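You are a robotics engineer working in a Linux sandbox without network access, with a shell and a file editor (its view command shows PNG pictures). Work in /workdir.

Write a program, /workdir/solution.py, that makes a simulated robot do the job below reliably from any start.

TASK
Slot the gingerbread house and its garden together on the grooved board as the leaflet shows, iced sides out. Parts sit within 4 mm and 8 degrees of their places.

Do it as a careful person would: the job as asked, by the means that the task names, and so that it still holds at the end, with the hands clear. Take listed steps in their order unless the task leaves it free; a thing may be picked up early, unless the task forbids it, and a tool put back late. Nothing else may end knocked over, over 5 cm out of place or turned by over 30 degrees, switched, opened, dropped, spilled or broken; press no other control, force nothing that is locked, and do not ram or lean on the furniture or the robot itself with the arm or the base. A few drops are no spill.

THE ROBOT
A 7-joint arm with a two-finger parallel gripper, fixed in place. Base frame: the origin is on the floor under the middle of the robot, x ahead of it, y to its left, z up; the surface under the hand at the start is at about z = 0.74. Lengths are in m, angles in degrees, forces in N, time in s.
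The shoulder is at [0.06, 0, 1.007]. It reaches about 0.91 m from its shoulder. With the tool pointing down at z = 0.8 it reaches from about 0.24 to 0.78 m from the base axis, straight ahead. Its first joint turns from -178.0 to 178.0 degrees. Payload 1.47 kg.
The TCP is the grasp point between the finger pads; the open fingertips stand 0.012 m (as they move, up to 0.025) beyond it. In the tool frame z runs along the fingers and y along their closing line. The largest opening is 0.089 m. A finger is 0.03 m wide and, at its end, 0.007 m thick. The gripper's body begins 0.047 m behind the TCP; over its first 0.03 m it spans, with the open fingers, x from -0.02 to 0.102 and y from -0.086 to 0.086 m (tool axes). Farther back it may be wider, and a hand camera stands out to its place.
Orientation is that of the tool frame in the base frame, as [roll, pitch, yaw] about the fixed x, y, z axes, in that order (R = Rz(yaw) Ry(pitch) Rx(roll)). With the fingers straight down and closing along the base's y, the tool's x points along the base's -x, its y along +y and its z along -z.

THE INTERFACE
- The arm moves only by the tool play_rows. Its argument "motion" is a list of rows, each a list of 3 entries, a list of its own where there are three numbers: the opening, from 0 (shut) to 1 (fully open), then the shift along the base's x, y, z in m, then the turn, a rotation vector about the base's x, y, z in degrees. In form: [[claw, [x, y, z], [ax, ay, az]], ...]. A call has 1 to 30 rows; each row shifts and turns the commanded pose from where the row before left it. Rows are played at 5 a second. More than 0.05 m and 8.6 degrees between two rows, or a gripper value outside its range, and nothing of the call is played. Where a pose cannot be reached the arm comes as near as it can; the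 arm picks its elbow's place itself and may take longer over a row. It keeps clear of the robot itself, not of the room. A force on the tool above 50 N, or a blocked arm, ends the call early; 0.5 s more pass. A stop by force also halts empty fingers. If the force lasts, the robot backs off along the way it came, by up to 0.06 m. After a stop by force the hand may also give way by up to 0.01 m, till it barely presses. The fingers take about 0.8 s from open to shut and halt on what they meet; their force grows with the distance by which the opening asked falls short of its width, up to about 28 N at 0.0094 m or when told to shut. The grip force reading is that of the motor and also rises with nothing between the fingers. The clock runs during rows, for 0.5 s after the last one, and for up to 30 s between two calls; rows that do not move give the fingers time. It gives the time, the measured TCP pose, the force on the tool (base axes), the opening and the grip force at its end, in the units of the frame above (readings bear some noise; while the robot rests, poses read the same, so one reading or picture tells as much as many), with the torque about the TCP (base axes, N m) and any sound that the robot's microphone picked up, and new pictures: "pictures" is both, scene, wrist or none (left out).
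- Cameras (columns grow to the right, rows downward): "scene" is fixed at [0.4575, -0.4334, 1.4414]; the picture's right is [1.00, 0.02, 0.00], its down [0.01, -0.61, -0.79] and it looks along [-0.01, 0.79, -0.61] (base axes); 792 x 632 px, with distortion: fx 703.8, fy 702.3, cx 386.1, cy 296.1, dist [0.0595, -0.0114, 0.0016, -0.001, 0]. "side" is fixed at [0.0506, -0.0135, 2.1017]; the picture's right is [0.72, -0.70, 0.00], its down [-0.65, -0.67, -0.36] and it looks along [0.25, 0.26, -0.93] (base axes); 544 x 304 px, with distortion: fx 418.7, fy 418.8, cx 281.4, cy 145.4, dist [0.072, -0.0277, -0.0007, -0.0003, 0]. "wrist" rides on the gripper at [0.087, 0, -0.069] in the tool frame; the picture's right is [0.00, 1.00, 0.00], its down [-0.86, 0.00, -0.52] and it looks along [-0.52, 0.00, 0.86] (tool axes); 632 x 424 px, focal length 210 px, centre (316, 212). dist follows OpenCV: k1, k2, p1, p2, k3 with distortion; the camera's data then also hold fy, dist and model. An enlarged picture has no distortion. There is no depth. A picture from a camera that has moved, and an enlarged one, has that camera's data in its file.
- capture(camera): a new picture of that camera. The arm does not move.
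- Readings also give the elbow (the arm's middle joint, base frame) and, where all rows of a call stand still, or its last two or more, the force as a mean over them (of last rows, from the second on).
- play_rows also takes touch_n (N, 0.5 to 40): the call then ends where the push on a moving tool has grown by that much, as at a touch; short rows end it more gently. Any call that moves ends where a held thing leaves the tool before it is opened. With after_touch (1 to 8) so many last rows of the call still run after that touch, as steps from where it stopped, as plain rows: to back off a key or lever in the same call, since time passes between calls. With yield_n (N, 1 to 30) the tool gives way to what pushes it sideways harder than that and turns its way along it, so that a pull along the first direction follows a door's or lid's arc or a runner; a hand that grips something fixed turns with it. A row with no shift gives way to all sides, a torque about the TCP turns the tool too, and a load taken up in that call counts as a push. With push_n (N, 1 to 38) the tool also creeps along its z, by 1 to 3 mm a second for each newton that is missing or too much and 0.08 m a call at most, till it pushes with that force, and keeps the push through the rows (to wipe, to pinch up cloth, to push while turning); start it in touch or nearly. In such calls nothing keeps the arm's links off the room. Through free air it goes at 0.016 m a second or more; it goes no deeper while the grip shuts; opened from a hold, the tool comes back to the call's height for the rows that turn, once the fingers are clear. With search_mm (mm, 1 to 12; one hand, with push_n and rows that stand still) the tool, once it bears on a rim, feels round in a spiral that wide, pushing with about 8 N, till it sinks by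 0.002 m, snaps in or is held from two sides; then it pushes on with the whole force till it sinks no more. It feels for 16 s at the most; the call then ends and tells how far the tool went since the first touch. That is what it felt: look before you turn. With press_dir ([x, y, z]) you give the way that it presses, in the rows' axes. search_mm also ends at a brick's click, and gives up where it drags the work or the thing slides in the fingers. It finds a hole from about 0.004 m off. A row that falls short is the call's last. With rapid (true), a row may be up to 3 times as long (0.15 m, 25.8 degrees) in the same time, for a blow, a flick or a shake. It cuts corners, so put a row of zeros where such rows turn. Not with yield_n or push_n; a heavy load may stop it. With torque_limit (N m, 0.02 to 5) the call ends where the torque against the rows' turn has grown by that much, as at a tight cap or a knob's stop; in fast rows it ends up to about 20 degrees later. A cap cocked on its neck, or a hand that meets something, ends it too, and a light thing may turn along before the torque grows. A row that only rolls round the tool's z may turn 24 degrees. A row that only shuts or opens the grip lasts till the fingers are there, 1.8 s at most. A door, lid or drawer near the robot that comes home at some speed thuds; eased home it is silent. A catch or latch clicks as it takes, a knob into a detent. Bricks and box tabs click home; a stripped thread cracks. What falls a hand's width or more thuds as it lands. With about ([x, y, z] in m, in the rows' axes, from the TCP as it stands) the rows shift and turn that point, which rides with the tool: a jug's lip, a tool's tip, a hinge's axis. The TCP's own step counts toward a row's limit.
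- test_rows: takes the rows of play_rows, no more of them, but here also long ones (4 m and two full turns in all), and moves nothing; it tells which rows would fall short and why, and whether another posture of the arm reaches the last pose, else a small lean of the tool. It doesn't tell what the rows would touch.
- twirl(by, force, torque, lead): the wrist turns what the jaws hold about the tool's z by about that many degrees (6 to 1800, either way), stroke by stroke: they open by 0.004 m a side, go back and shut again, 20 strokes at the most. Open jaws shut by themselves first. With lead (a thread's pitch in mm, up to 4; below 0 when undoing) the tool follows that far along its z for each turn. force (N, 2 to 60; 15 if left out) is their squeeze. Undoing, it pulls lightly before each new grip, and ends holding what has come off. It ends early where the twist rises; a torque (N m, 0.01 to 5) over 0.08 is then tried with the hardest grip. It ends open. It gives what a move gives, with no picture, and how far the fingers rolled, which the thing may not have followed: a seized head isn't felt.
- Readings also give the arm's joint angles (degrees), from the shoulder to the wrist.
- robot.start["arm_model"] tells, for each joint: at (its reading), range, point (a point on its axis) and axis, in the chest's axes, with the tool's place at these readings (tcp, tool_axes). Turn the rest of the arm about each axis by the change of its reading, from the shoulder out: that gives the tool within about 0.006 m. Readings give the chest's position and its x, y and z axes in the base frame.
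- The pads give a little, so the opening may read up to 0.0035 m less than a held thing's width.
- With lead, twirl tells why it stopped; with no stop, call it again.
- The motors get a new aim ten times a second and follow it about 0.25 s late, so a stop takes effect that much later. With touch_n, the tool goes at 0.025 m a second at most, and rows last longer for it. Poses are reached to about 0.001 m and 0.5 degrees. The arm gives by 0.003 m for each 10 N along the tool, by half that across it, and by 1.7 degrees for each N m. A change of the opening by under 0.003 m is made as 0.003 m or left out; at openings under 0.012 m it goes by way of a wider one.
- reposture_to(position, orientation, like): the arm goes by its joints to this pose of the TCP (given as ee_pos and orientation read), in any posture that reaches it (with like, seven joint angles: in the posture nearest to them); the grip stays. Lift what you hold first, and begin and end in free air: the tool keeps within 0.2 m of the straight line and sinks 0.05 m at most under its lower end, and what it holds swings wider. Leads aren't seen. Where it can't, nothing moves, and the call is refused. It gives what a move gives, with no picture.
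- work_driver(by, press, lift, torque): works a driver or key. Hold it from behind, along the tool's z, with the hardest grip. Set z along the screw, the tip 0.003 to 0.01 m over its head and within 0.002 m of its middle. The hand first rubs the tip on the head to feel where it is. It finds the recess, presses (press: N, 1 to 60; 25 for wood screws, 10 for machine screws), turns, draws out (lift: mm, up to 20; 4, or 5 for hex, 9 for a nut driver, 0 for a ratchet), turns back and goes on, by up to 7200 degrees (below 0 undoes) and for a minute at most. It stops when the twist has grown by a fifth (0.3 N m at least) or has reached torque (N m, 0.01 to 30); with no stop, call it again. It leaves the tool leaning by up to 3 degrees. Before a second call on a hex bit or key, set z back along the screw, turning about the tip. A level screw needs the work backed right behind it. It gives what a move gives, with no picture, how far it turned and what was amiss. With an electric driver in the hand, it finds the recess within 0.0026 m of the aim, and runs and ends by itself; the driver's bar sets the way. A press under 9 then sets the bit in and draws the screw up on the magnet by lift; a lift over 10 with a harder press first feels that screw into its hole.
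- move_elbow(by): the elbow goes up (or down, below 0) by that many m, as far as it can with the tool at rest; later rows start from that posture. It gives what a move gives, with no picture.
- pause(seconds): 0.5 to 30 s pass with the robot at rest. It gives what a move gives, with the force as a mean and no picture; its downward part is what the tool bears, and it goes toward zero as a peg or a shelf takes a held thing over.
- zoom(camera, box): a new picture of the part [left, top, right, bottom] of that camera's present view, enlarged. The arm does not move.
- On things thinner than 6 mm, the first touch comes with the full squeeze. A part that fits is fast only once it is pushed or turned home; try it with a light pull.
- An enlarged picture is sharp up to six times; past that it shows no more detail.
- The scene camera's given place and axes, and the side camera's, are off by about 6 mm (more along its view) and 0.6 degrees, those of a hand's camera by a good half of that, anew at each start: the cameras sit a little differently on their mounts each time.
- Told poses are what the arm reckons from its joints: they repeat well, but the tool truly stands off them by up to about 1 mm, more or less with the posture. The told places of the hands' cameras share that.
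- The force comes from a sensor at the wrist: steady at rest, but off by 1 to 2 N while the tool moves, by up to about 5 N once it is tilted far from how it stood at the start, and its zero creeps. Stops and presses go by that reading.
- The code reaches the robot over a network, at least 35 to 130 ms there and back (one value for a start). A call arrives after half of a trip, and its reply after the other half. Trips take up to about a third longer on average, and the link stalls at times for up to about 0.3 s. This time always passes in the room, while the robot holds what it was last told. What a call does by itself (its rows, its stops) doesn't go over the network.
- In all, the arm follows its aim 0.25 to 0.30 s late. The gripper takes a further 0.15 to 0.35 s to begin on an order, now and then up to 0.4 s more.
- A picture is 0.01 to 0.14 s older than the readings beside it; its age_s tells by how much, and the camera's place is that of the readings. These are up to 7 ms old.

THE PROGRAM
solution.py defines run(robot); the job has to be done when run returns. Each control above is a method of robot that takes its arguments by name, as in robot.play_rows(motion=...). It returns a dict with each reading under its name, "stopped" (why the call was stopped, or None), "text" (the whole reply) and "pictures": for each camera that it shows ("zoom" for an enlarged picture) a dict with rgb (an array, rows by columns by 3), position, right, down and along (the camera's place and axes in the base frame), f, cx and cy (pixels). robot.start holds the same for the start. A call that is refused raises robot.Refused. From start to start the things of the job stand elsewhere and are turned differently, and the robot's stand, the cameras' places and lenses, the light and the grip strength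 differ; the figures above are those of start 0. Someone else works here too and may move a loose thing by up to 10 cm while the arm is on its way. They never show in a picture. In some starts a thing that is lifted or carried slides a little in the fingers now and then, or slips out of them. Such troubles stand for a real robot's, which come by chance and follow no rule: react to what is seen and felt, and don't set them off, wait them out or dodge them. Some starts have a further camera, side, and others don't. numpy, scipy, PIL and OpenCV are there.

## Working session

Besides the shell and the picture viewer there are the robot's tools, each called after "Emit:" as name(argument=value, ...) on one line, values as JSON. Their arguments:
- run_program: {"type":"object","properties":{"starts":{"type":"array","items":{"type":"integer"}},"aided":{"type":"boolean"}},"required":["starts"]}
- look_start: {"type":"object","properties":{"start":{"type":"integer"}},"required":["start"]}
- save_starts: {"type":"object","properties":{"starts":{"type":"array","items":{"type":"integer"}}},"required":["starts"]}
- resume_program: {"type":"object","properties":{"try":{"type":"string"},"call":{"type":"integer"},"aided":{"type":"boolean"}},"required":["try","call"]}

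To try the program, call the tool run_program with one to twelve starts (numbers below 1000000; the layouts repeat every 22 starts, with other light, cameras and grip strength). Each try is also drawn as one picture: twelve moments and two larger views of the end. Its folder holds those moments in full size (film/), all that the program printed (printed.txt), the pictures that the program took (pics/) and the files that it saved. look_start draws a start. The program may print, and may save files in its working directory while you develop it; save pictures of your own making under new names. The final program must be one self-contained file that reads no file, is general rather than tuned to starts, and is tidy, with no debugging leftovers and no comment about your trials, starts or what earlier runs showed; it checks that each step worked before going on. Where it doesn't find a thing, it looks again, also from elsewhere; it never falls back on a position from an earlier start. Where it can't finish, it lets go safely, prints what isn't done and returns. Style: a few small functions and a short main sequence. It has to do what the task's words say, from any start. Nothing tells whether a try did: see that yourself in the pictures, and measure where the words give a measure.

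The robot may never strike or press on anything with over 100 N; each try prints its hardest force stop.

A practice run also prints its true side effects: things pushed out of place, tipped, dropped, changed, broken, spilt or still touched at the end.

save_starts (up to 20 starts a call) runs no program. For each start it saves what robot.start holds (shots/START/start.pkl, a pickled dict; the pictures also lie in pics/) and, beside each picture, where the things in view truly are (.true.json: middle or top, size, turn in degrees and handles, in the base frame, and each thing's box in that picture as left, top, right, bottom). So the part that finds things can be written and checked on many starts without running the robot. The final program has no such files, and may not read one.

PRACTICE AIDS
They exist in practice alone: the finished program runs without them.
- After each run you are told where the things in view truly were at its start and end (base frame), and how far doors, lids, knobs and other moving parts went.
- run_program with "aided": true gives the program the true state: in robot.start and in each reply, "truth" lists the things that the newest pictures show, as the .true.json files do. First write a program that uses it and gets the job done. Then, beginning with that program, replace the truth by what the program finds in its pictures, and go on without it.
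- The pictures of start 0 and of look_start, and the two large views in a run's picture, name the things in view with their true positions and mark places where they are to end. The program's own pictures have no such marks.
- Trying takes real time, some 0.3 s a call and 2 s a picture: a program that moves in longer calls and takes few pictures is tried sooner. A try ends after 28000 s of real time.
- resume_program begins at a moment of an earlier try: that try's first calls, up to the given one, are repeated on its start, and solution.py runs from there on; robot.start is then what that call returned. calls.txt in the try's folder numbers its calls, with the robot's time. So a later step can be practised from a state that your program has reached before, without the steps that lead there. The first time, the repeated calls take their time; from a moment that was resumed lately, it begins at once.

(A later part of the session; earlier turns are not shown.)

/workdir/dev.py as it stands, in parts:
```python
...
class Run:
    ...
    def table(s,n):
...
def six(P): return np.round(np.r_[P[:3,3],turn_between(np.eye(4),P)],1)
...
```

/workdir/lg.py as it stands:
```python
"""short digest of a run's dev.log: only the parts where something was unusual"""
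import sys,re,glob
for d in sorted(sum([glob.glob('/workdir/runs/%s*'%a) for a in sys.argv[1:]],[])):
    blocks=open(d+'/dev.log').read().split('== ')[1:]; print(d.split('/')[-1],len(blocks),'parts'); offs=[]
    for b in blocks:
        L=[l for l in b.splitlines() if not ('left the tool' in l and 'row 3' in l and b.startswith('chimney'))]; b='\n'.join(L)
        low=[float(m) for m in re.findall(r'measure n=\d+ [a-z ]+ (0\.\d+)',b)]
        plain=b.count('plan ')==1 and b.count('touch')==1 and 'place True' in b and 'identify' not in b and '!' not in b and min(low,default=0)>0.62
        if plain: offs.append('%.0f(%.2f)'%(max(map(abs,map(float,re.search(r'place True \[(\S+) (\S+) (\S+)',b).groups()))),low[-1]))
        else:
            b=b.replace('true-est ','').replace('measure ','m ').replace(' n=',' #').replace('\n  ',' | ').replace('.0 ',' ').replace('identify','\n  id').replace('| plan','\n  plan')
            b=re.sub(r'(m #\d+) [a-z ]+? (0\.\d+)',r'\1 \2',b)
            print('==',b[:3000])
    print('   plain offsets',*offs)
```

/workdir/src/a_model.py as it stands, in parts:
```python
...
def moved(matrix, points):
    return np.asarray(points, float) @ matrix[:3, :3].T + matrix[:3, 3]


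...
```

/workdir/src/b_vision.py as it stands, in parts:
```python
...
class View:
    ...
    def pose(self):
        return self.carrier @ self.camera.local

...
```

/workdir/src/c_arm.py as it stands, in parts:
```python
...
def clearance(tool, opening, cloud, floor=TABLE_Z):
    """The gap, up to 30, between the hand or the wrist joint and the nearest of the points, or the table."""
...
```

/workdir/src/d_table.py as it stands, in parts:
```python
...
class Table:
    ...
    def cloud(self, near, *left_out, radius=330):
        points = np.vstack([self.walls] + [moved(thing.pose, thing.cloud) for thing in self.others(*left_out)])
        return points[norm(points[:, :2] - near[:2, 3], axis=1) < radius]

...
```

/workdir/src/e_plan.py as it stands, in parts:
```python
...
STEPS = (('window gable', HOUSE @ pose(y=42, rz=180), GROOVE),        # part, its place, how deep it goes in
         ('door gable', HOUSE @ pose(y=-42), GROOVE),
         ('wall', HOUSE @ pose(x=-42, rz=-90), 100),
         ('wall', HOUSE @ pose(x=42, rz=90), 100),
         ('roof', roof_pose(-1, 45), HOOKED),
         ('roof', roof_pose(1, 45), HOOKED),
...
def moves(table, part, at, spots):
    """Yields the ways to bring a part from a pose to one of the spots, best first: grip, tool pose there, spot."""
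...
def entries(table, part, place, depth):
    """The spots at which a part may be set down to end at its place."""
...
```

Emit:
run_program(starts=[0,1,2,4,5,6,8,10], aided=true)

```text
start 0: the program ran to its end; ended at 585 s after 270 calls; force stops 0; side effects: none; picture: runs/031_start0/film.png
truly, at the start (base frame, m): grooved board middle [0.391, 0.315, 0.749], turned -143.0 degrees; gingerbread fence middle [0.159, 0.476, 0.767], turned -26.0 degrees; gingerbread dog middle [0.185, 0.526, 0.778], turned -26.0 degrees; gingerbread wall middle [0.209, 0.577, 0.787], turned -26.0 degrees; gingerbread roof middle [0.234, 0.628, 0.79], turned -26.0 degrees; gingerbread door gable middle [0.259, 0.678, 0.815], turned -26.0 degrees; gingerbread fence middle [0.578, 0.054, 0.767], turned -45.0 degrees; gingerbread short tree middle [0.616, 0.091, 0.781], turned -45.0 degrees; gingerbread tall tree middle [0.654, 0.128, 0.797], turned -45.0 degrees; gingerbread wall middle [0.692, 0.165, 0.787], turned -45.0 degrees; gingerbread roof middle [0.73, 0.202, 0.79], turned -45.0 degrees; gingerbread window gable middle [0.767, 0.24, 0.815], turned -45.0 degrees; gingerbread chimney middle [0.364, 0.514, 0.762], turned -51.0 degrees; cooling rack middle [0.673, 0.147, 0.75], turned -45.0 degrees
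truly, at the end (base frame, m): grooved board middle [0.391, 0.315, 0.749], turned -143.0 degrees; gingerbread fence middle [0.159, 0.476, 0.767], turned -26.0 degrees; gingerbread dog middle [0.185, 0.526, 0.778], turned -26.0 degrees; gingerbread wall middle [0.209, 0.577, 0.787], turned -26.0 degrees; gingerbread roof middle [0.234, 0.628, 0.79], turned -26.0 degrees; gingerbread door gable middle [0.449, 0.345, 0.77], turned -124.0 degrees; gingerbread fence middle [0.578, 0.054, 0.767], turned -45.0 degrees; gingerbread short tree middle [0.616, 0.091, 0.781], turned -45.0 degrees; gingerbread tall tree middle [0.654, 0.128, 0.797], turned -45.0 degrees; gingerbread wall middle [0.692, 0.165, 0.787], turned -45.0 degrees; gingerbread roof middle [0.73, 0.202, 0.79], turned -45.0 degrees; gingerbread window gable middle [0.481, 0.268, 0.814], turned 37.0 degrees; gingerbread chimney middle [0.364, 0.514, 0.762], turned -51.0 degrees; leaflet middle [0.637, 0.576, 0.873], turned -52.0 degrees; cooling rack middle [0.209, 0.577, 0.75], turned -26.0 degrees; cooling rack middle [0.673, 0.147, 0.75], turned -45.0 degrees
Stopped: it found no way there; nothing moved. Not in place: door gable, wall, wall, roof, roof, chimney, short tree, tall tree, fence, fence, dog.

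start 1: the program ran to its end; ended at 761 s after 340 calls; force stops 0; side effects: none; picture: runs/031_start1/film.png
truly, at the start (base frame, m): grooved board middle [0.504, 0.338, 0.749], turned -63.0 degrees; gingerbread fence middle [0.239, 0.452, 0.767], turned -35.0 degrees; gingerbread dog middle [0.272, 0.497, 0.778], turned -35.0 degrees; gingerbread wall middle [0.304, 0.544, 0.787], turned -35.0 degrees; gingerbread roof middle [0.336, 0.59, 0.79], turned -35.0 degrees; gingerbread door gable middle [0.369, 0.636, 0.815], turned -35.0 degrees; gingerbread fence middle [0.596, 0.044, 0.767], turned -57.0 degrees; gingerbread short tree middle [0.641, 0.073, 0.781], turned -57.0 degrees; gingerbread tall tree middle [0.685, 0.102, 0.797], turned -57.0 degrees; gingerbread wall middle [0.73, 0.13, 0.787], turned -57.0 degrees; gingerbread roof middle [0.774, 0.159, 0.79], turned -57.0 degrees; gingerbread window gable middle [0.819, 0.188, 0.815], turned -57.0 degrees; gingerbread chimney middle [0.152, 0.435, 0.762], turned 103.0 degrees; cooling rack middle [0.304, 0.544, 0.75], turned -35.0 degrees
truly, at the end (base frame, m): grooved board middle [0.504, 0.338, 0.749], turned -63.0 degrees; gingerbread fence middle [0.385, 0.397, 0.769], turned 117.0 degrees; gingerbread dog middle [0.506, 0.225, 0.78], turned -63.0 degrees; gingerbread wall middle [0.488, 0.428, 0.789], turned -153.0 degrees; gingerbread roof middle [0.493, 0.421, 0.855], turned -153.0 degrees; gingerbread door gable middle [0.469, 0.37, 0.817], turned -63.0 degrees; gingerbread fence middle [0.44, 0.288, 0.769], turned -63.0 degrees; gingerbread short tree middle [0.589, 0.272, 0.783], turned 117.0 degrees; gingerbread tall tree middle [0.59, 0.272, 0.799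], turned 26.0 degrees; gingerbread wall middle [0.526, 0.353, 0.789], turned 27.0 degrees; gingerbread roof middle [0.523, 0.359, 0.855], turned 27.0 degrees; gingerbread window gable middle [0.544, 0.408, 0.817], turned 117.0 degrees; gingerbread chimney middle [0.53, 0.401, 0.902], turned -63.0 degrees; cooling rack middle [0.304, 0.543, 0.75], turned -35.0 degrees

start 2: the program ran to its end; ended at 723 s after 329 calls; force stops 0; side effects: none; picture: runs/031_start2/film.png
truly, at the start (base frame, m): grooved board middle [0.483, 0.265, 0.749], turned 46.0 degrees; gingerbread fence middle [0.268, 0.375, 0.767], turned -28.0 degrees; gingerbread dog middle [0.296, 0.424, 0.778], turned -28.0 degrees; gingerbread wall middle [0.322, 0.474, 0.787], turned -28.0 degrees; gingerbread roof middle [0.349, 0.524, 0.79], turned -28.0 degrees; gingerbread door gable middle [0.376, 0.573, 0.815], turned -28.0 degrees; gingerbread fence middle [0.636, -0.035, 0.767], turned -24.0 degrees; gingerbread short tree middle [0.658, 0.013, 0.781], turned -24.0 degrees; gingerbread tall tree middle [0.68, 0.061, 0.797], turned -24.0 degrees; gingerbread wall middle [0.702, 0.109, 0.787], turned -24.0 degrees; gingerbread roof middle [0.724, 0.158, 0.79], turned -24.0 degrees; gingerbread window gable middle [0.746, 0.206, 0.815], turned -24.0 degrees; gingerbread chimney middle [0.07, 0.47, 0.762], turned 17.0 degrees; cooling rack middle [0.322, 0.474, 0.75], turned -28.0 degrees
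truly, at the end (base frame, m): grooved board middle [0.483, 0.265, 0.749], turned 46.0 degrees; gingerbread fence middle [0.467, 0.135, 0.769], turned 46.0 degrees; gingerbread dog middle [0.589, 0.303, 0.78], turned 46.0 degrees; gingerbread wall middle [0.405, 0.221, 0.789], turned -44.0 degrees; gingerbread roof middle [0.41, 0.226, 0.855], turned -44.0 degrees; gingerbread door gable middle [0.464, 0.221, 0.817], turned 46.0 degrees; gingerbread fence middle [0.551, 0.221, 0.769], turned 46.0 degrees; gingerbread short tree middle [0.519, 0.368, 0.783], turned 46.0 degrees; gingerbread tall tree middle [0.519, 0.368, 0.799], turned 135.0 degrees; gingerbread wall middle [0.463, 0.281, 0.789], turned 136.0 degrees; gingerbread roof middle [0.457, 0.276, 0.855], turned 136.0 degrees; gingerbread window gable middle [0.403, 0.28, 0.817], turned -134.0 degrees; gingerbread chimney middle [0.416, 0.267, 0.902], turned 46.0 degrees; cooling rack middle [0.322, 0.475, 0.75], turned -29.0 degrees
Stopped: the wall was not found again. Not in place: wall.

start 4: the program ran to its end; ended at 552 s after 241 calls; force stops 0; side effects: none; picture: runs/031_start4/film.png
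truly, at the start (base frame, m): grooved board middle [0.457, 0.459, 0.749], turned 42.0 degrees; gingerbread fence middle [0.183, 0.477, 0.767], turned -30.0 degrees; gingerbread dog middle [0.211, 0.525, 0.778], turned -30.0 degrees; gingerbread wall middle [0.238, 0.575, 0.787], turned -30.0 degrees; gingerbread roof middle [0.266, 0.624, 0.79], turned -30.0 degrees; gingerbread door gable middle [0.293, 0.673, 0.815], turned -30.0 degrees; gingerbread fence middle [0.561, 0.11, 0.767], turned -38.0 degrees; gingerbread short tree middle [0.594, 0.152, 0.781], turned -38.0 degrees; gingerbread tall tree middle [0.626, 0.194, 0.797], turned -38.0 degrees; gingerbread wall middle [0.659, 0.236, 0.787], turned -38.0 degrees; gingerbread roof middle [0.691, 0.278, 0.79], turned -38.0 degrees; gingerbread window gable middle [0.724, 0.32, 0.815], turned -38.0 degrees; gingerbread chimney middle [0.439, 0.703, 0.762], turned 179.0 degrees; cooling rack middle [0.238, 0.575, 0.75], turned -30.0 degrees
truly, at the end (base frame, m): grooved board middle [0.457, 0.459, 0.749], turned 42.0 degrees; gingerbread fence middle [0.433, 0.33, 0.769], turned 42.0 degrees; gingerbread dog middle [0.211, 0.525, 0.778], turned -30.0 degrees; gingerbread wall middle [0.376, 0.42, 0.789], turned -48.0 degrees; gingerbread roof middle [0.383, 0.424, 0.855], turned -48.0 degrees; gingerbread door gable middle [0.436, 0.417, 0.817], turned 42.0 degrees; gingerbread fence middle [0.561, 0.11, 0.767], turned -38.0 degrees; gingerbread short tree middle [0.501, 0.558, 0.783], turned 42.0 degrees; gingerbread tall tree middle [0.501, 0.558, 0.799], turned -48.0 degrees; gingerbread wall middle [0.438, 0.476, 0.789], turned 132.0 degrees; gingerbread roof middle [0.433, 0.471, 0.855], turned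 132.0 degrees; gingerbread window gable middle [0.379, 0.479, 0.817], turned -138.0 degrees; gingerbread chimney middle [0.392, 0.466, 0.901], turned 42.0 degrees
Stopped: it found no way there; nothing moved. Not in place: fence, dog.

start 5: the program ran to its end; ended at 1057 s after 446 calls; force stops 0; side effects: none; picture: runs/031_start5/film.png
truly, at the start (base frame, m): grooved board middle [0.469, 0.28, 0.749], turned 72.0 degrees; gingerbread fence middle [0.15, 0.355, 0.767], turned -48.0 degrees; gingerbread dog middle [0.192, 0.392, 0.778], turned -48.0 degrees; gingerbread wall middle [0.233, 0.431, 0.787], turned -48.0 degrees; gingerbread roof middle [0.275, 0.469, 0.79], turned -48.0 degrees; gingerbread door gable middle [0.316, 0.507, 0.815], turned -48.0 degrees; gingerbread fence middle [0.63, -0.028, 0.767], turned -56.0 degrees; gingerbread short tree middle [0.674, 0.001, 0.781], turned -56.0 degrees; gingerbread tall tree middle [0.718, 0.031, 0.797], turned -56.0 degrees; gingerbread wall middle [0.762, 0.06, 0.787], turned -56.0 degrees; gingerbread roof middle [0.806, 0.09, 0.79], turned -56.0 degrees; gingerbread window gable middle [0.85, 0.119, 0.815], turned -56.0 degrees; gingerbread chimney middle [0.375, 0.611, 0.762], turned 46.0 degrees; cooling rack middle [0.233, 0.431, 0.75], turned -48.0 degrees; leaflet middle [0.749, 0.449, 0.873], turned -43.0 degrees
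truly, at the end (base frame, m): grooved board middle [0.469, 0.28, 0.749], turned 72.0 degrees; gingerbread fence middle [0.511, 0.156, 0.769], turned 72.0 degrees; gingerbread dog middle [0.547, 0.362, 0.78], turned 72.0 degrees; gingerbread wall middle [0.418, 0.205, 0.789], turned -18.0 degrees; gingerbread roof middle [0.422, 0.212, 0.855], turned -18.0 degrees; gingerbread door gable middle [0.471, 0.232, 0.817], turned 72.0 degrees; gingerbread fence middle [0.549, 0.271, 0.769], turned -108.0 degrees; gingerbread short tree middle [0.457, 0.388, 0.783], turned -108.0 degrees; gingerbread tall tree middle [0.457, 0.388, 0.799], turned 162.0 degrees; gingerbread wall middle [0.444, 0.286, 0.789], turned 162.0 degrees; gingerbread roof middle [0.442, 0.277, 0.855], turned 162.0 degrees; gingerbread window gable middle [0.391, 0.258, 0.817], turned -108.0 degrees; gingerbread chimney middle [0.408, 0.252, 0.901], turned -108.0 degrees; cooling rack middle [0.232, 0.43, 0.75], turned -48.0 degrees
Looking for the wall: it slipped out of the fingers.
Looking for the fence: it could not be gripped.
Looking for the fence: it could not be gripped.
Stopped: the wall was not found again. Not in place: wall.

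start 6: the program ran to its end; ended at 857 s after 365 calls; force stops 0; side effects: none; picture: runs/031_start6/film.png
truly, at the start (base frame, m): grooved board middle [0.436, 0.378, 0.749], turned 155.0 degrees; gingerbread fence middle [0.112, 0.5, 0.767], turned -56.0 degrees; gingerbread dog middle [0.159, 0.53, 0.778], turned -56.0 degrees; gingerbread wall middle [0.206, 0.562, 0.787], turned -56.0 degrees; gingerbread roof middle [0.253, 0.593, 0.79], turned -56.0 degrees; gingerbread door gable middle [0.3, 0.624, 0.815], turned -56.0 degrees; gingerbread fence middle [0.536, 0.063, 0.767], turned -47.0 degrees; gingerbread short tree middle [0.574, 0.1, 0.781], turned -47.0 degrees; gingerbread tall tree middle [0.613, 0.136, 0.797], turned -47.0 degrees; gingerbread wall middle [0.651, 0.173, 0.787], turned -47.0 degrees; gingerbread roof middle [0.69, 0.209, 0.79], turned -47.0 degrees; gingerbread window gable middle [0.729, 0.245, 0.815], turned -47.0 degrees; gingerbread chimney middle [0.123, 0.713, 0.762], turned -93.0 degrees; cooling rack middle [0.632, 0.154, 0.75], turned -47.0 degrees
truly, at the end (base frame, m): grooved board middle [0.436, 0.378, 0.749], turned 155.0 degrees; gingerbread fence middle [0.456, 0.456, 0.769], turned 155.0 degrees; gingerbread dog middle [0.365, 0.466, 0.78], turned 155.0 degrees; gingerbread wall middle [0.504, 0.319, 0.789], turned 65.0 degrees; gingerbread roof middle [0.497, 0.323, 0.855], turned 65.0 degrees; gingerbread door gable middle [0.484, 0.375, 0.817], turned 155.0 degrees; gingerbread fence middle [0.565, 0.405, 0.769], turned 155.0 degrees; gingerbread short tree middle [0.328, 0.378, 0.783], turned -25.0 degrees; gingerbread tall tree middle [0.329, 0.379, 0.799], turned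 65.0 degrees; gingerbread wall middle [0.428, 0.354, 0.789], turned -115.0 degrees; gingerbread roof middle [0.435, 0.351, 0.855], turned -115.0 degrees; gingerbread window gable middle [0.448, 0.299, 0.817], turned -25.0 degrees; gingerbread chimney middle [0.456, 0.314, 0.901], turned -25.0 degrees
Looking for the chimney: it slipped out of the fingers.
Stopped: there is no way to take the window gable. Not in place: window gable.

start 8: the program ran to its end; ended at 957 s after 429 calls; force stops 0; side effects: none; picture: runs/031_start8/film.png
truly, at the start (base frame, m): grooved board middle [0.459, -0.229, 0.749], turned 76.0 degrees; gingerbread fence middle [0.309, 0.103, 0.767], turned -84.0 degrees; gingerbread dog middle [0.365, 0.108, 0.778], turned -84.0 degrees; gingerbread wall middle [0.421, 0.115, 0.787], turned -84.0 degrees; gingerbread roof middle [0.476, 0.121, 0.79], turned -84.0 degrees; gingerbread door gable middle [0.532, 0.126, 0.815], turned -84.0 degrees; gingerbread fence middle [0.331, -0.574, 0.767], turned -78.0 degrees; gingerbread short tree middle [0.382, -0.563, 0.781], turned -78.0 degrees; gingerbread tall tree middle [0.434, -0.551, 0.797], turned -78.0 degrees; gingerbread wall middle [0.486, -0.54, 0.787], turned -78.0 degrees; gingerbread roof middle [0.538, -0.529, 0.79], turned -78.0 degrees; gingerbread window gable middle [0.589, -0.517, 0.815], turned -78.0 degrees; gingerbread chimney middle [0.642, 0.102, 0.762], turned 101.0 degrees; cooling rack middle [0.46, -0.546, 0.75], turned -78.0 degrees
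truly, at the end (base frame, m): grooved board middle [0.459, -0.229, 0.749], turned 76.0 degrees; gingerbread fence middle [0.511, -0.351, 0.769], turned 75.0 degrees; gingerbread dog middle [0.532, -0.142, 0.78], turned 77.0 degrees; gingerbread wall middle [0.415, -0.309, 0.789], turned -14.0 degrees; gingerbread roof middle [0.417, -0.3, 0.855], turned -14.0 degrees; gingerbread door gable middle [0.465, -0.277, 0.817], turned 76.0 degrees; gingerbread fence middle [0.54, -0.234, 0.769], turned 76.0 degrees; gingerbread short tree middle [0.44, -0.124, 0.783], turned -104.0 degrees; gingerbread tall tree middle [0.44, -0.124, 0.799], turned -13.0 degrees; gingerbread wall middle [0.435, -0.227, 0.789], turned 166.0 degrees; gingerbread roof middle [0.434, -0.235, 0.855], turned 166.0 degrees; gingerbread window gable middle [0.384, -0.257, 0.817], turned -104.0 degrees; gingerbread chimney middle [0.401, -0.262, 0.901], turned 76.0 degrees; leaflet middle [0.809, -0.186, 0.873], turned -98.0 degrees
Looking for the fence: it could not be gripped.
Looking for the fence: it could not be gripped.
Stopped: there is no way to take the window gable. Not in place: window gable.

start 10: the program ran to its end; ended at 677 s after 293 calls; force stops 0; side effects: none; picture: runs/031_start10/film.png
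truly, at the start (base frame, m): grooved board middle [0.481, 0.419, 0.749], turned -53.0 degrees; gingerbread fence middle [0.117, 0.453, 0.767], turned -44.0 degrees; gingerbread dog middle [0.157, 0.492, 0.778], turned -44.0 degrees; gingerbread wall middle [0.196, 0.533, 0.787], turned -44.0 degrees; gingerbread roof middle [0.235, 0.573, 0.79], turned -44.0 degrees; gingerbread door gable middle [0.275, 0.614, 0.815], turned -44.0 degrees; gingerbread fence middle [0.599, 0.045, 0.767], turned -24.0 degrees; gingerbread short tree middle [0.621, 0.093, 0.781], turned -24.0 degrees; gingerbread tall tree middle [0.642, 0.142, 0.797], turned -24.0 degrees; gingerbread wall middle [0.663, 0.191, 0.787], turned -24.0 degrees; gingerbread roof middle [0.684, 0.239, 0.79], turned -24.0 degrees; gingerbread window gable middle [0.706, 0.288, 0.815], turned -24.0 degrees; gingerbread chimney middle [0.353, 0.674, 0.762], turned -15.0 degrees; cooling rack middle [0.652, 0.166, 0.75], turned -24.0 degrees; cooling rack middle [0.196, 0.533, 0.75], turned -44.0 degrees; leaflet middle [0.757, 0.517, 0.873], turned -43.0 degrees
truly, at the end (base frame, m): grooved board middle [0.481, 0.419, 0.749], turned -53.0 degrees; gingerbread fence middle [0.355, 0.454, 0.769], turned 127.0 degrees; gingerbread dog middle [0.503, 0.307, 0.78], turned -53.0 degrees; gingerbread wall middle [0.45, 0.504, 0.789], turned -143.0 degrees; gingerbread roof middle [0.456, 0.498, 0.855], turned -143.0 degrees; gingerbread door gable middle [0.442, 0.444, 0.817], turned -53.0 degrees; gingerbread fence middle [0.427, 0.359, 0.769], turned 127.0 degrees; gingerbread short tree middle [0.577, 0.367, 0.783], turned 127.0 degrees; gingerbread tall tree middle [0.578, 0.368, 0.799], turned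 37.0 degrees; gingerbread wall middle [0.501, 0.437, 0.789], turned 37.0 degrees; gingerbread roof middle [0.497, 0.443, 0.855], turned 37.0 degrees; gingerbread window gable middle [0.509, 0.494, 0.817], turned 127.0 degrees; gingerbread chimney middle [0.496, 0.485, 0.902], turned -53.0 degrees; cooling rack middle [0.196, 0.533, 0.75], turned -44.0 degrees; cooling rack middle [0.653, 0.167, 0.75], turned -24.0 degrees
```

```bash
cd /workdir; python3 lg.py 031 | cut -c1-900
```

```text
031_start0 2 parts
== door gable #38 
  plan F20 > board 20 depth 12 | m #41 0.88 [0.5 -0.1 -0.5] yaw 0 tilt 0 | held #44 w 5.8/7 | m #47 0.79 [0.3 0.2 -0.4] yaw -0 tilt 0 | touch #50 [-0.3 0 0.1 0.2 -0.1 0.2] | m #60 0.93 [0.3 -0 0.2] yaw -0 tilt 0 | FLIPPED | in place False [0.1 -0 -0.5 0.1 0 -179.6] 
  plan F41 > board 40 depth 12 | m #63 0.81 [-0.7 -0.3 0.1] yaw -180 tilt 0 | held #66 w 5.8/7 | m #69 0.91 [-1 0.2 0.9] yaw -180 tilt 0 | touch #72 [-0.3 -0.1 -0.3 0 0.1 0.1] | m #82 0.97 [-0 -0.3 0.8] yaw 180 tilt 0 | FLIPPED | in place False [-0.9 -0 -1.2 0.2 0.2 -179.7] 
  plan F41 > board 40 depth 12 | m #85 0.84 [-0.3 -0.2 0.7] yaw 0 tilt 0 | held #88 w 5.8/7 | m #91 0.88 [0.2 0.3 1.4] yaw 0 tilt 0 | touch #94 [0.2 -0.2 -1.1 0 0.1 0.1] | m #104 0.93 [0.3 0 0.1] yaw -0 tilt 0 | FLIPPED | in place False [0.2 -0.1 -0.5 0.1 0.1 -179.7] 
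  plan F41 > board 40 depth 12 | m #107 0.83 [-0.6 -0.6 0.1] yaw -180 tilt 0 | held #110 w 5.8/7 | m #113 0.94 [-0.6 -0.2 0.7] yaw -180 tilt 0 | touch #116 [-0.2 -0.2 -0.4 -0.2 -0 -0.2] | m #126 0.96 [-0.6 -0.1 0.6] yaw -180 tilt 0 | FLIPPED | in place False [-0.5 -0.1 -1 -0.3 -0.3 179.9] 
  plan F41 > board 40 depth 12 | m #129 0.82 [0.3 -0.2 0.5] yaw 1 tilt 0 | held #132 w 5.8/7 | m #135 0.90 [-0.4 0.1 0.7] yaw -0 tilt 0 | touch #138 [-0.7 0.5 -0.9 0.1 0.2 0.0] | m #148 0.93 [-0.3 0.1 0.6] yaw -0 tilt 0 | FLIPPED | in place False [-0.2 0.4 -1 0.2 0.2 -179.7] 
  plan F41 > board 40 depth 12 | m #151 0.80 [-0.5 -0.4 0.5] yaw -180 tilt 0 | held #154 w 5.8/7 | m #157 0.95 [-1.5 -0 0.6] yaw -180 tilt 0 | touch #160 [0 -0.2 -0.6 -0 -0 0.2] | m #170 0.97 [-0.3 -0.1 0.9] yaw 180 tilt 0 | FLIPPED | in place False [-0.7 -0.2 -1.3 0.3 0.1 -179.7] 
  plan F41 > board 40 depth 12 | m #173 0.84 [-0.3 -0.2 0.8] yaw 0 tilt 0 | held #176 w 5.8/7 | m #179 0.94 [-0.5 -0.5 0.8] yaw 0 tilt 0 | touch #182 [-1 0.2 -0.8 -0.1 0.2 0.2] | m #192 0.95 [-0.4 0.1 0.6] yaw -0 tilt 0 | FLIPPED | in place False [-0.7 -0.2 -1 0.1 0.2 -179.6] 
  plan F41 > board 40 depth 12 | m #195 0.84 [-0.3 -0 0.6] yaw -180 tilt 0 | held #198 w 5.8/7 | m #201 0.89 [-0.6 -0.2 1.1] yaw 180 tilt 0 | touch #204 [0 -0.5 -1 -0.1 -0.1 0.1] | m #214 0.96 [-0.3 0 0.1] yaw 180 tilt 0 | FLIPPED | in place False [-0.6 -0.2 -0.5 0.1 0.2 -179.8] 
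  plan F41 > board 40 depth 12 | m #217 0.87 [-0.1 -0.4 0.1] yaw 0 tilt 0 | held #220 w 5.8/7 | m #223 0.93 [-0.5 -0.2 0.5] yaw -1 tilt 0 | touch #226 [0.2 -0.5 -0.6 -0.1 -0 -0.0] | m #236 0.94 [0.3 0.2 0.0] yaw 0 tilt 0 | FLIPPED | in place False [0.2 -0.1 -0.4 -0 0.2 -179.9] 
  plan F41 > board 40 depth 12 | m #239 0.86 [-0.4 -0.3 0.0] yaw -180 tilt 0 | held #242 w 5.8/7 | m #245 0.93 [-0.3 -0.2 1.0] yaw -180 tilt 0 | touch #248 [0.3 -0.6 -0.3 -0 -0.1 0.1] | m #258 0.97 [-0.3 0.1 0.5] yaw 180 tilt 0 | FLIPPED | in place False [-0.4 -0.4 -0.9 0.1 0.2 -179.8] 
  plan F41 > board 40 depth 12 | m #261 0.85 [0.2 -0.3 0.4] yaw 0 tilt 0 | held #264 w 5.8/7.0
   plain offsets 1(0.97)
031_start1 12 parts
== window gable #15 
  plan F41 > board 40 depth 12 | m #19 0.90 [0.1 0.5 -0.5] yaw -0 tilt 0 | held #22 w 5.9/7 | m #25 0.81 [1.4 0.4 -2.2] yaw 0 tilt 1 | touch #28 [-1.1 -0.4 3.9 0.2 0.3 -0.1] | pressed [-1 -0.1 3.1 -0.2 0.8 0.1] | touch #32 [-3.1 0.4 3.9 0.3 0.1 0.2] | pressed [-2.8 0.2 3.7 0.2 0.2 0.1] | touch #36 [-0.7 0.4 3 0.2 0.8 0.2] | pressed [-0.4 0.1 2.7 0.4 1 0.2] | touch #40 [-0.7 1.5 3.6 -0.2 0.2 -0.3] | pressed [-0.5 1.3 3.4 -0.2 0.2 -0.3] | touch #44 [-0.5 -0.9 3.9 0.3 -0.1 -0.2] | pressed [-0.5 -0.5 3.4 0.2 0.5 -0.2] | touch #48 [-0.4 0 3.6 0.1 -0 0.4] | pressed [-0.4 -0.1 3.4 0.1 0.1 0.3] | m #60 0.92 [0.3 0.4 0.8] yaw 0 tilt 0 | in place True [0.1 -0.3 -1 -0.2 -0.1 0.1]
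== short tree #198 
  plan F30 > board 30 depth 12 | m #202 0.55 [-0.1 0.3 -0.0] yaw 0 tilt 0 | held #205 w 5.6/7 | m #208 0.86 [-0.2 0.3 -2.9] yaw -0 tilt 1 | touch #211 [-0.4 0.1 3.7 -0 0.2 -0.3] | pressed [-0.4 -0.5 3.6 -0.1 0.3 -0.5] | touch #215 [-1.2 0.5 3.6 -0.1 0.1 0.1] | pressed [-1.4 0.1 3.4 0.3 0.1 -0.0] | touch #219 [0.7 0.5 3.5 -0 0.4 0.1] | pressed [0.7 0.4 3.5 -0.3 0.4 0.0] | touch #223 [-0.5 1.4 3.7 0.3 -0.2 0.1] | pressed [-0.6 1.4 3.4 0.2 -0 0.1] | touch #227 [-0.3 -1 3.9 0.3 -0.2 0.0] | pressed [-0.3 -1.1 3.6 0.3 0.1 0.3] | touch #231 [0.1 -0.5 3.5 -0.2 0.2 -0.4] | pressed [0.3 -0.4 3.4 -0.3 0.2 -0.4] | m #243 0.93 [-0 -0.1 0.9] yaw 0 tilt 0 | in place True [-0.2 -0.3 -0.7 -0.1 0.1 178.9]
== fence #268 
  plan F10 > board 11 depth 12 | m #271 0.54 [2.1 -0.4 -0.0] yaw 0 tilt 0 | held #274 w 5.9/7 | m #276 0.81 [2.3 0.2 0.2] yaw -0 tilt 4 | touch #279 [-0.9 -0.3 0.5 -0 0.3 -0.0] | m #289 0.95 [-0.1 0.4 0.7] yaw 0 tilt 0 | in place True [-1.3 0.7 -0.4 0.9 -1.2 179.8]
== fence #289 
  plan F10 > board 11 depth 12 | m #292 0.49 [1.2 -0.2 0.0] yaw 0 tilt 0 | held #295 w 5.9/7 | m #297 0.90 [1.5 0.1 0.3] yaw 0 tilt 4 | touch #300 [-0.7 0.2 -0.3 0 0.1 -0.1] | m #311 0.96 [-0.3 -0.5 1.3] yaw 1 tilt 0 | in place True [1.1 0.6 -1 0.9 -0.3 -0.2]
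== dog #311 
  plan F0 > board 0 depth 12 | m #314 0.60 [0.2 0.1 0.0] yaw 0 tilt 0 | held #317 w 5.3/7 | m #319 0.85 [0.2 -0.5 0.3] yaw 0 tilt 0 | touch #322 [-1.7 0.4 -0 0.1 0.2 -0.3] | m #332 0.85 [-0.1 0.2 1.9] yaw 0 tilt 0 | in place True [-0 0.4 -1.7 0.8 -0.5 0.1] | review #340 12
   plain offsets 1(0.97) 2(0.97) 2(0.95) 2(0.92) 1(0.94) 1(0.94) 2(0.94)
031_start10 12 parts
== short tree #173 
  plan F30 > board 30 depth 12 | m #176 0.50 [0.4 0.9 -0.0] yaw -0 tilt 0 | held #179 w 6.0/7 | m #182 0.84 [1 -0.6 0.8] yaw -0 tilt 0 | no touch #185 [-0.1 -0.2 -1.3 0 0.1 0.3] | m #195 0.94 [0.7 -0.3 2.3] yaw 1 tilt 0 | in place True [0.1 0.5 -2.9 -0.3 0.5 179.7]
== dog #264 
  plan F0 > board 0 depth 12 | m #267 0.56 [0.1 -0.7 0.0] yaw 1 tilt 0 | held #270 w 5.2/7 | m #272 0.85 [0.4 -0.1 -0.5] yaw -0 tilt 0 | touch #275 [-1.6 -0.2 -0.2 -0.1 0.4 0.3] | m #285 0.76 [-0.5 -0.3 -0.4] yaw -1 tilt 0 | in place True [-0 -0.2 -0.1 1.9 -0.7 0.9] | review #293 12
   plain offsets 1(0.77) 1(0.97) 2(0.96) 1(0.97) 2(0.97) 2(0.94) 2(0.88) 2(0.90) 2(0.95) 2(0.91)
031_start2 12 parts
== dog #263 
  plan F0 > board 0 depth 12 | m #266 0.68 [1.4 -0.7 0.0] yaw -0 tilt 0 | held #269 w 5.2/7 | m #271 0.76 [-0.2 -0.4 -0.6] yaw -0 tilt 0 | touch #274 [-0.6 0.3 7.6 0.2 0.3 -0.5] | pressed [0.7 -0.3 7.2 0.2 -0.1 -0.4] | touch #278 [-3.9 0.8 0.8 0.2 0.6 0.1] | m #288 0.81 [-1.5 -1.2 0.8] yaw 0 tilt 0 | in place True [-0.8 0.8 -0.4 -0.2 -1.1 -0.2] | review #296 12 | m #320 0.62 [-0.6 1 0.4] yaw 1 tilt 0 | m #328 0.29 [8.9 -0.3 1.1] yaw 3 tilt 0
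   plain offsets 1(0.96) 1(0.97) 2(0.93) 0(0.94) 1(0.96) 2(0.93) 1(0.93) 1(0.91) 2(0.94) 2(0.94) 1(0.93)
031_start4 11 parts
== short tree #174 
  plan F20 > board 20 depth 12 | m #177 0.52 [0.8 -0 0.0] yaw -0 tilt 0 | held #180 w 5.8/7 | m #182 0.87 [1 -0.1 0.3] yaw 0 tilt 0 | touch #185 [0.7 -0 0 -0.1 0 -0.0] | m #195 0.97 [-0.1 -0.4 1.3] yaw 0 tilt 0 | in place True [0.9 0.2 -1.2 -0.1 0.2 -0.1]
== fence #217 
  plan F10 > board 11 depth 12 | m #220 0.58 [0.5 -0 -0.0] yaw -0 tilt 0 | held #223 w 5.0/7 | m #225 0.79 [0 -0.3 -0.1] yaw 0 tilt 4 | touch #228 [0.1 -0 -0.1 0.1 -0 0.1] | m #238 0.93 [-0.4 -0.4 2.7] yaw -0 tilt 0 | in place True [0.9 1 -2.5 1.3 0.2 0.3]
== fence #238
   plain offsets 1(0.90) 1(0.95) 1(0.97) 1(0.97) 2(0.98) 1(0.92) 2(0.89) 1(0.93)
031_start5 12 parts
== wall #81 
  plan F0 > board 0 depth 100 | m #84 0.89 [0.8 -0.1 0.0] yaw 0 tilt 0 | held #87 w 5.6/7 |  ! 88 stopped in row 27: the held thing left the tool; the commanded pose is now the measured on ['heard: thud'] t 194.4 | 
  id #105 wall True 0.87 [586 195 780] [587 194 739] normal [-0.90 0.44 -0.01] [-0.3 0.6 0.7] yaw 0 tilt 0 | review #105 3 
  plan F1 > board 0 depth 100 | m #108 0.93 [-0.3 0.4 0.7] yaw 0 tilt 0 | held #111 w 5.6/7 | m #114 0.84 [-0.3 0.5 1.2] yaw -0 tilt 0 | touch #119 [0.2 -0.4 -0.4 -0.1 -0 -0.0] | m #129 0.95 [0.8 -0.1 1.6] yaw -0 tilt 0 | in place True [-0.4 -0.2 -1.6 0.4 0.1 0.0]
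== short tree #198 
  plan F20 > board 20 depth 12 | m #201 0.58 [-0.1 -0.4 0.0] yaw -0 tilt 0 | held #204 w 6.0/7 | m #206 0.89 [-0.8 0.3 -0.0] yaw -0 tilt 0 | touch #209 [-0.4 0.4 0 0.1 -0.1 -0.1] | m #219 0.96 [0.8 0.5 0.9] yaw -0 tilt 0 | in place True [1.2 -0.3 -0.8 -0.1 0.4 -179.9]
== fence #243 
  plan F10 > board 11 depth 12 | m #246 0.57 [-0.4 -0.5 -0.0] yaw -0 tilt 0 | 
  id #267 fence True 0.96 [150 355 769] [150 354 747] normal [-0.74 -0.68 0.01] [-0.4 0 1.2] yaw 179 tilt 0 | review #267 1 
  plan F9 > board 11 depth 12 | m #270 0.62 [-0.5 -0 1.2] yaw 179 tilt 0 | 
  id #292 fence True 0.81 [149 353 766] [149 354 747] normal [-0.74 -0.67 0.01] [0.1 0.1 0.9] yaw 180 tilt 0 | review #292 1 | no plan | drag tilt 0 [-91 79 -4] | 
  id #313 fence True 0.88 [117 390 767] [118 390 748] normal [-0.75 -0.66 -0.00] [-0.8 0.1 0.3] yaw -180 tilt 0 | in place False [100.5 447.7 -2.2 -0.3 0.3 59.5] 
  plan F10 > board 11 depth 12 | m #316 0.65 [-0.7 0.2 0.2] yaw -179 tilt 0 | held #319 w 5.6/7 | m #323 0.83 [-0.3 0.4 -0.0] yaw 180 tilt 4 | touch #326 [-0.1 -0 0 0.1 -0.1 0.1] | m #337 0.91 [0.8 -0.3 1.0] yaw 180 tilt 0 | in place True [0.1 1.1 -1 0.7 0.9 -179.8]
== fence #337 
  plan F10 > board 11 depth 12 | m #340 0.46 [-2.6 -0.2 0.0] yaw -0 tilt 0 | held #343 w 6.0/7 | m #345 0.80 [-3.2 0.2 0.2] yaw -0 tilt 4 | touch #348 [-0.5 -0 6.9 0.1 0.2 0.2] | pressed [-1.5 0.9 6.4 0.1 0.5 0.3] | touch #352 [0.2 -1.6 6.5 -0.2 -0.3 0.1] | pressed [1.9 -0.6 -0.2 0.1 -0 0.2] | m #363 0.95 [0.9 0 1.0] yaw -0 tilt 0 | in place True [1.6 0.8 -0.9 0.6 0.6 -180.0]
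== dog #363 
  plan F0 > board 0 depth 12 | m #366 0.42 [-0.5 -1.3 0.0] yaw -1 tilt 0 | m #366 0.91 [1.2 0.1 0.0] yaw -0 tilt 0 | 
  id #383 dog True 0.89 [190 393 782] [190 392 748] normal [0.74 0.67 -0.02] [0.9 0.2 -0.2] yaw -0 tilt 0 
  plan F1 > board 0 depth 12 | m #386 0.52 [0.8 0.5 -0.2] yaw -0 tilt 0 | held #389 w 5.2/7 | m #392 0.82 [-0.5 0.3 -0.9] yaw 0 tilt 1 | touch #395 [-0.7 0.1 0.9 0.4 0.5 -0.3] | m #405 0.88 [0.1 0.1 1.1] yaw 0 tilt 0 | in place True [-0.8 0.5 -1 -0.7 -0.6 -0.3] | review #413 12 | m #437 0.65 [-0.9 -1.3 0.0] yaw -0 tilt 0 | m #445 0.54 [-6.8 2.3 0.3] yaw -2 tilt 0
   plain offsets 1(0.96) 2(0.94) 2(0.95) 2(0.94) 2(0.90) 2(0.94) 1(0.87)
031_start6 13 parts
== chimney #155 
  plan F10 > board 10 depth 10 | m #158 0.52 [-0.3 -0.2 0.2] yaw 0 tilt 0 | held #161 w 22.9/24 |  ! 162 stopped in row 5: the held thing left the tool; the commanded pose is now the measured one [] t 373.4 | 
  id #179 chimney True 0.98 [124 712 761] [124 712 740] normal [-1.00 0.06 -0.00] [-0.1 0.2 0.3] yaw -180 tilt 0 | review #179 1 
  plan F10 > board 10 depth 10 | m #182 0.51 [0.1 0.1 0.2] yaw -180 tilt 0 | held #185 w 22.9/24 | m #187 0.91 [0.9 -0.3 -4.9] yaw -180 tilt 1 | touch #190 [-0.7 -0.5 2.8 0.3 0.1 -0.1] | m #200 0.92 [-1 -0.9 -0.2] yaw 180 tilt 0 | in place True [0.2 1 -1.7 1.5 -1.2 0.4]
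== short tree #200 
  plan F30 > board 30 depth 12 | m #203 0.78 [-0.8 0.2 -0.0] yaw -0 tilt 0 | held #206 w 5.3/7 | m #208 0.96 [-0.4 0.1 -1.6] yaw -0 tilt 1 | touch #211 [0.1 -0.1 3.1 -0.1 0.2 0.0] | pressed [-0.4 0.5 2.6 -0.1 0.8 0.1] | touch #215 [-1.4 -1.1 3.5 -0.3 -0.5 0.0] | pressed [-1.5 -0.9 3.1 0 0.2 -0.1] | touch #219 [0.3 -1 3.2 -0.3 0.2 0.1] | pressed [0.9 -0.6 2.7 -0.5 0.7 0.1] | touch #223 [-0.6 0.4 3.7 -0.1 -0.4 0.1] | pressed [-0.7 0.8 3 -0.1 0.3 0.0] | touch #227 [0 -1.5 3.2 -0.1 -0.3 0.1] | pressed [-0.2 -1.2 2.7 -0.1 0.3 0.0] | touch #231 [-0.7 -1.5 3 -0.2 0.1 0.1] | pressed [-1.2 -1 2.6 -0.5 0.8 0.1] | m #243 0.84 [0.1 1.2 1.9] yaw -0 tilt 0 | in place True [0.8 1.7 -1.6 -0.6 0.1 -179.7]
== tall tree #243 
  plan F0 > board 0 depth 67 | m #246 0.61 [1.1 0 0.0] yaw -0 tilt 0 | held #249 w 5.5/7 | m #252 0.86 [0.7 -0.8 0.3] yaw -0 tilt 0 | touch #256 [-0.1 -0.5 0.1 0 0.1 -0.1] | m #266 0.88 [0.4 -0.1 1.4] yaw -0 tilt 0 | in place True [-1 0.2 -1.1 0.3 -0 -180.0]
== dog #310 
  plan F0 > board 0 depth 12 | m #313 0.60 [0.6 0.6 -0.0] yaw 1 tilt 0 | held #316 w 5.5/7 | m #319 0.83 [0.7 -0.3 0.2] yaw 0 tilt 0 | touch #322 [-0.4 0.4 0.6 0.2 0.2 -0.1] | m #332 0.82 [-0.1 -0.5 1.2] yaw 0 tilt 0 | in place True [-0.4 -0 -0.9 -0.9 -0.4 -0.4] | review #340 12 | m #364 0.90 [-0.2 0.8 0.6] yaw 0 tilt 0 | FLIPPED
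== window gable #364 | no plan
   plain offsets 1(0.95) 3(0.82) 1(0.96) 1(0.95) 1(0.91) 1(0.92) 1(0.94) 1(0.95)
031_start8 13 parts
== short tree #172 
  plan F30 > board 30 depth 12 | m #175 0.55 [0.3 -0.1 0.0] yaw -0 tilt 0 | held #178 w 5.8/7 | m #180 0.91 [-0.7 0.4 0.4] yaw -0 tilt 0 | touch #183 [-0.5 0.6 -0.2 0.1 0.1 0.0] | m #193 0.94 [-0.8 -0.7 0.5] yaw 0 tilt 0 | in place True [0.5 -0.7 -0.6 0.5 -0 179.5]
== tall tree #193 
  plan F0 > board 0 depth 67 | m #196 0.57 [-0.2 0.7 0.0] yaw -0 tilt 0 | held #199 w 5.8/7 | m #201 0.77 [0.2 0.3 0.9] yaw 0 tilt 0 | touch #205 [0.8 -0.1 -0.7 0.1 0 -0.3] | m #215 0.93 [0 0.8 0.6] yaw 0 tilt 0 | in place True [-1.3 0 -0.8 0.3 0.1 -179.8]
== fence #238 
  plan F10 > board 11 depth 12 | m #241 0.74 [0.2 0.8 -0.0] yaw -0 tilt 0 | m #270 0.93 [0.2 1.7 -0.5] yaw -0 tilt 0 | review #270 0 
  plan F20 > board 20 depth 12 | m #273 0.61 [0.3 1.1 -0.5] yaw -0 tilt 0 | 
  id #302 fence True 0.77 [344 -566 790] [330 -574 748] normal [0.98 0.21 0.02] [-0 1.4 -0.2] yaw -0 tilt 0 | review #302 0 
  plan F10 > board 11 depth 12 | m #305 0.74 [0 1.1 -0.3] yaw -0 tilt 0 | held #308 w 6.1/7 | m #311 0.83 [1.6 0.2 0.2] yaw -0 tilt 4 | touch #314 [0.3 -0.6 -0 -0.2 0 -0.1] | m #324 0.91 [0.3 -0.6 1.9] yaw -0 tilt 0 | in place True [0.6 0.1 -2 0.3 -0.1 -0.0]
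== dog #324 
  plan F0 > board 0 depth 12 | m #327 0.57 [0.3 0.3 0.0] yaw 0 tilt 0 | held #330 w 5.8/7 | m #333 0.85 [1 0.1 -0.2] yaw -0 tilt 0 | touch #336 [0 -0.2 -0.3 -0.3 0.1 0.0] | m #346 0.84 [1.4 -0.1 1.0] yaw 1 tilt 0 | in place True [-0.1 -0.4 -1.1 -0.6 -0.3 0.3] | review #354 12 | m #378 0.88 [-0.5 0.6 0.4] yaw 0 tilt 0 | FLIPPED | m #402 0.84 [-0.2 -1 -0.5] yaw 0 tilt 0 | m #426 0.82 [0.5 -0.8 -0.8] yaw 180 tilt 0
== window gable #426 | no plan
   plain offsets 2(0.95) 2(0.87) 1(0.96) 1(0.88) 1(0.96) 2(0.88) 2(0.86) 1(0.96)
```

```bash
cd /workdir && cat show.py; python3 show.py 031_start5 246 252; python3 show.py 031_start8 241 246; echo; python3 show.py 031_start4 236 242; echo;  python3 show.py 031_start0 263 271; cat runs/031_start4/calls.txt | tail -5
```

```text
from dev import *
def show(r,a,b):
    for n,name,k,rep in r.calls:
        if a<=n<=b:
            m=k.get('motion')
            print(n,name,len(m) if m else '',m[0][0] if m else '',{x:y for x,y in k.items() if x!='motion'},np.round(np.array(rep.get('ee_pos',[0]))*1e3,1),rep.get('orientation'),'w',rep.get('width'),'gf',rep.get('grasp_force'),'F',rep.get('wrist_force'),str(rep.get('stopped'))[:50],rep.get('joint angles'))
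if __name__=='__main__':
    r=Run(sys.argv[1]); show(r,int(sys.argv[2]),int(sys.argv[3]))
246 capture   {'camera': 'wrist'} [0.] None w None gf None F None None None
247 play_rows 13 0.3 {'touch_n': 4} [164.5 338.1 785.4] [-179.9, -10.4, 132.8] w 0.0268 gf 0.0 F [0.1, -0.5, -0.1] None [33.5, -2.1, 38.1, 155.7, 27.3, 23.3, -86.0]
248 play_rows 3 0.0 {} [164.7 338.2 785.6] [180.0, -10.4, 132.8] w 0.0185 gf 28.0 F [1.0, -0.2, 0.4] None [33.5, -2.1, 38.1, 155.7, 27.3, 23.2, -86.0]
249 play_rows 3 0.3 {} [164.7 338.4 785.6] [-179.8, -10.0, 132.7] w 0.0264 gf 0.1 F [0.2, -0.6, 0.0] None [33.4, -2.0, 38.2, 155.5, 25.9, 23.6, -84.7]
250 play_rows 8 0.3 {} [165.1 338.2 839.9] [-179.8, -10.0, 132.7] w 0.0264 gf 0.1 F [0.1, -0.4, 0.0] None [32.0, -14.7, 38.5, 153.3, 30.3, 37.8, -87.0]
251 play_rows 8 0.3 {} [164.8 338.2 899.9] [-179.8, -10.0, 132.7] w 0.0264 gf 0.2 F [0.2, -0.4, 0.0] None [33.0, -24.1, 34.3, 149.0, 29.4, 51.3, -86.0]
252 play_rows 16 0.34 {} [  24.8  327.7 1011.6] [-179.6, -6.1, 96.1] w 0.0304 gf 0.1 F [0.2, -0.3, -0.1] None [34.9, -52.7, 43.7, 139.2, 37.3, 80.4, -34.8]
241 capture   {'camera': 'wrist'} [0.] None w None gf None F None None None
242 play_rows 13 0.3 {'touch_n': 4} [ 324.6 -551.8  785.5] [180.0, -9.9, -77.7] w 0.0269 gf 0.1 F [0.7, -0.3, -0.5] None [-24.5, 46.0, -45.8, 100.9, 44.2, 41.8, -13.1]
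243 play_rows 3 0.0 {} [ 324.7 -551.8  785.7] [180.0, -9.9, -77.7] w 0.0182 gf 27.8 F [0.9, -0.4, -0.4] None [-24.5, 46.0, -45.8, 100.9, 44.2, 41.8, -13.0]
244 play_rows 3 0.3 {} [ 324.7 -551.8  785.6] [180.0, -9.9, -77.7] w 0.0269 gf 0.0 F [0.5, -0.4, -0.4] None [-24.5, 46.0, -45.8, 100.9, 44.2, 41.8, -13.0]
245 play_rows 8 0.3 {} [ 324.5 -551.2  839.9] [180.0, -9.9, -77.7] w 0.0269 gf 0.1 F [0.7, -0.3, -0.6] None [-20.9, 41.6, -51.5, 100.3, 40.3, 47.5, -10.8]
246 play_rows 8 0.3 {} [ 324.3 -551.3  900.6] [180.0, -9.9, -77.7] w 0.0269 gf 0.0 F [0.6, -0.4, -0.6] None [-18.8, 36.7, -55.6, 97.7, 34.8, 53.9, -7.5]

236 zoom   {'camera': 'wrist', 'box': [157, 80, 323, 192]} [0.] None w None gf None F None None None
237 play_rows 8 0.21 {} [ 307.5  218.1 1015.2] [-179.9, -5.9, 41.3] w 0.0187 gf 0.0 F [-0.8, 0.4, 1.2] None [-91.2, 44.3, 143.9, 139.7, -27.2, 74.2, 25.3]
238 zoom   {'camera': 'wrist', 'box': [226, 0, 403, 118]} [0.] None w None gf None F None None None
239 play_rows 5 0.21 {} [ 307.3  218.1 1079.6] [-179.9, -5.9, 41.3] w 0.0187 gf 0.2 F [-1.1, 0.3, 1.2] None [-90.4, 43.0, 147.7, 129.3, -23.7, 83.6, 24.0]
240 play_rows 8 0.21 {} [ 307.2  218.1 1140.2] [-179.9, -5.9, 41.3] w 0.0187 gf 0.0 F [-1.2, 0.3, 0.9] None [-89.1, 40.0, 149.7, 117.9, -21.3, 92.1, 22.7]

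263 play_rows 3 0.0 {} [401.  360.3 838.5] [-169.4, 39.5, -136.5] w 0.0058 gf 26.9 F [-0.6, -0.5, 1.6] None [148.0, -35.2, -99.0, 140.8, -111.7, 41.4, -86.3]
264 play_rows 6 0.0 {} [399.4 362.2 852.9] [-169.4, 39.4, -136.5] w 0.0058 gf 27.0 F [-0.9, -0.2, 0.7] None [145.4, -33.6, -95.7, 140.9, -108.3, 40.6, -88.3]
265 play_rows 30 0.0 {} [420.7 361.1 896.2] [-167.2, 17.6, 77.6] w 0.0058 gf 27.2 F [-0.9, -0.4, 0.4] None [175.2, -70.5, -89.7, 82.5, -56.9, 109.7, 5.3]
266 play_rows 10 0.0 {} [420.5 359.8 919.2] [-167.4, 17.4, 77.2] w 0.0058 gf 26.8 F [-1.2, -0.3, 0.6] None [175.3, -63.3, -94.1, 81.7, -50.1, 107.3, 2.7]
267 play_rows 30 0.0 {'touch_n': 4} [421.  359.  861.3] [-167.4, 17.5, 77.2] w 0.0058 gf 26.6 F [-0.7, -1.0, 1.5] stopped in row 13: the force on the tool changed b [174.2, -67.0, -97.5, 86.4, -53.4, 101.5, 3.4]
268 play_rows 3 0.22 {} [420.8 360.2 861.5] [-167.4, 17.5, 77.2] w 0.0198 gf 0.1 F [-1.2, -0.2, 1.1] None [174.5, -67.0, -97.6, 86.2, -53.4, 101.6, 3.4]
269 play_rows 8 0.22 {} [420.8 359.7 921.6] [-167.4, 17.5, 77.2] w 0.0198 gf 0.1 F [-1.1, -0.2, 0.9] None [175.6, -62.6, -94.7, 81.3, -49.5, 107.3, 2.4]
236 544.8 s zoom
237 547.1 s play_rows
238 547.2 s zoom
239 549.5 s play_rows
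240 551.9 s play_rows
```

```bash
cd /workdir && cat > t_v.py <<'EOF'
from dev import *
for d,n in (('031_start5',246),('031_start8',241),('031_start1',271),('031_start4',220)):
    r=Run(d); t,part=r.table(n); k=9
    g,s,spot=next(moves(t,part,part.pose,entries(t,part,*STEPS[k][1:])))
    print(d,part.name,part.pose[:3,3].round(1),s[:3,3].round(1),six(g.tool),g.cost, clearance(s,7,t.cloud(part.pose,part)), moved(s,[(16,0,22.5),(-16,0,22.5)])[:,2].round(1))
    for c in r.calls:
        if c[0] in (n-1,n+1,n+2): print('   ',c[0],np.array(c[3]['ee_pos'])*1e3,c[3]['width'])
EOF
python3 t_v.py
```

```text
031_start5 fence [149.5 354.6 748. ] [164.6 338.2 788. ] [  22.3    0.    40.     0.  -170.     0. ] 18.979652873037647 4.233176190165604 [768.7 763.1]
    245 [163.  337.5 839.1] 0.0268
    247 [164.5 338.1 785.4] 0.0268
    248 [164.7 338.2 785.6] 0.0185Traceback (most recent call last):
  File "/workdir/t_v.py", line 4, in <module>
    g,s,spot=next(moves(t,part,part.pose,entries(t,part,*STEPS[k][1:])))
             ~~~~^^^^^^^^^^^^^^^^^^^^^^^^^^^^^^^^^^^^^^^^^^^^^^^^^^^^^^^
StopIteration
```

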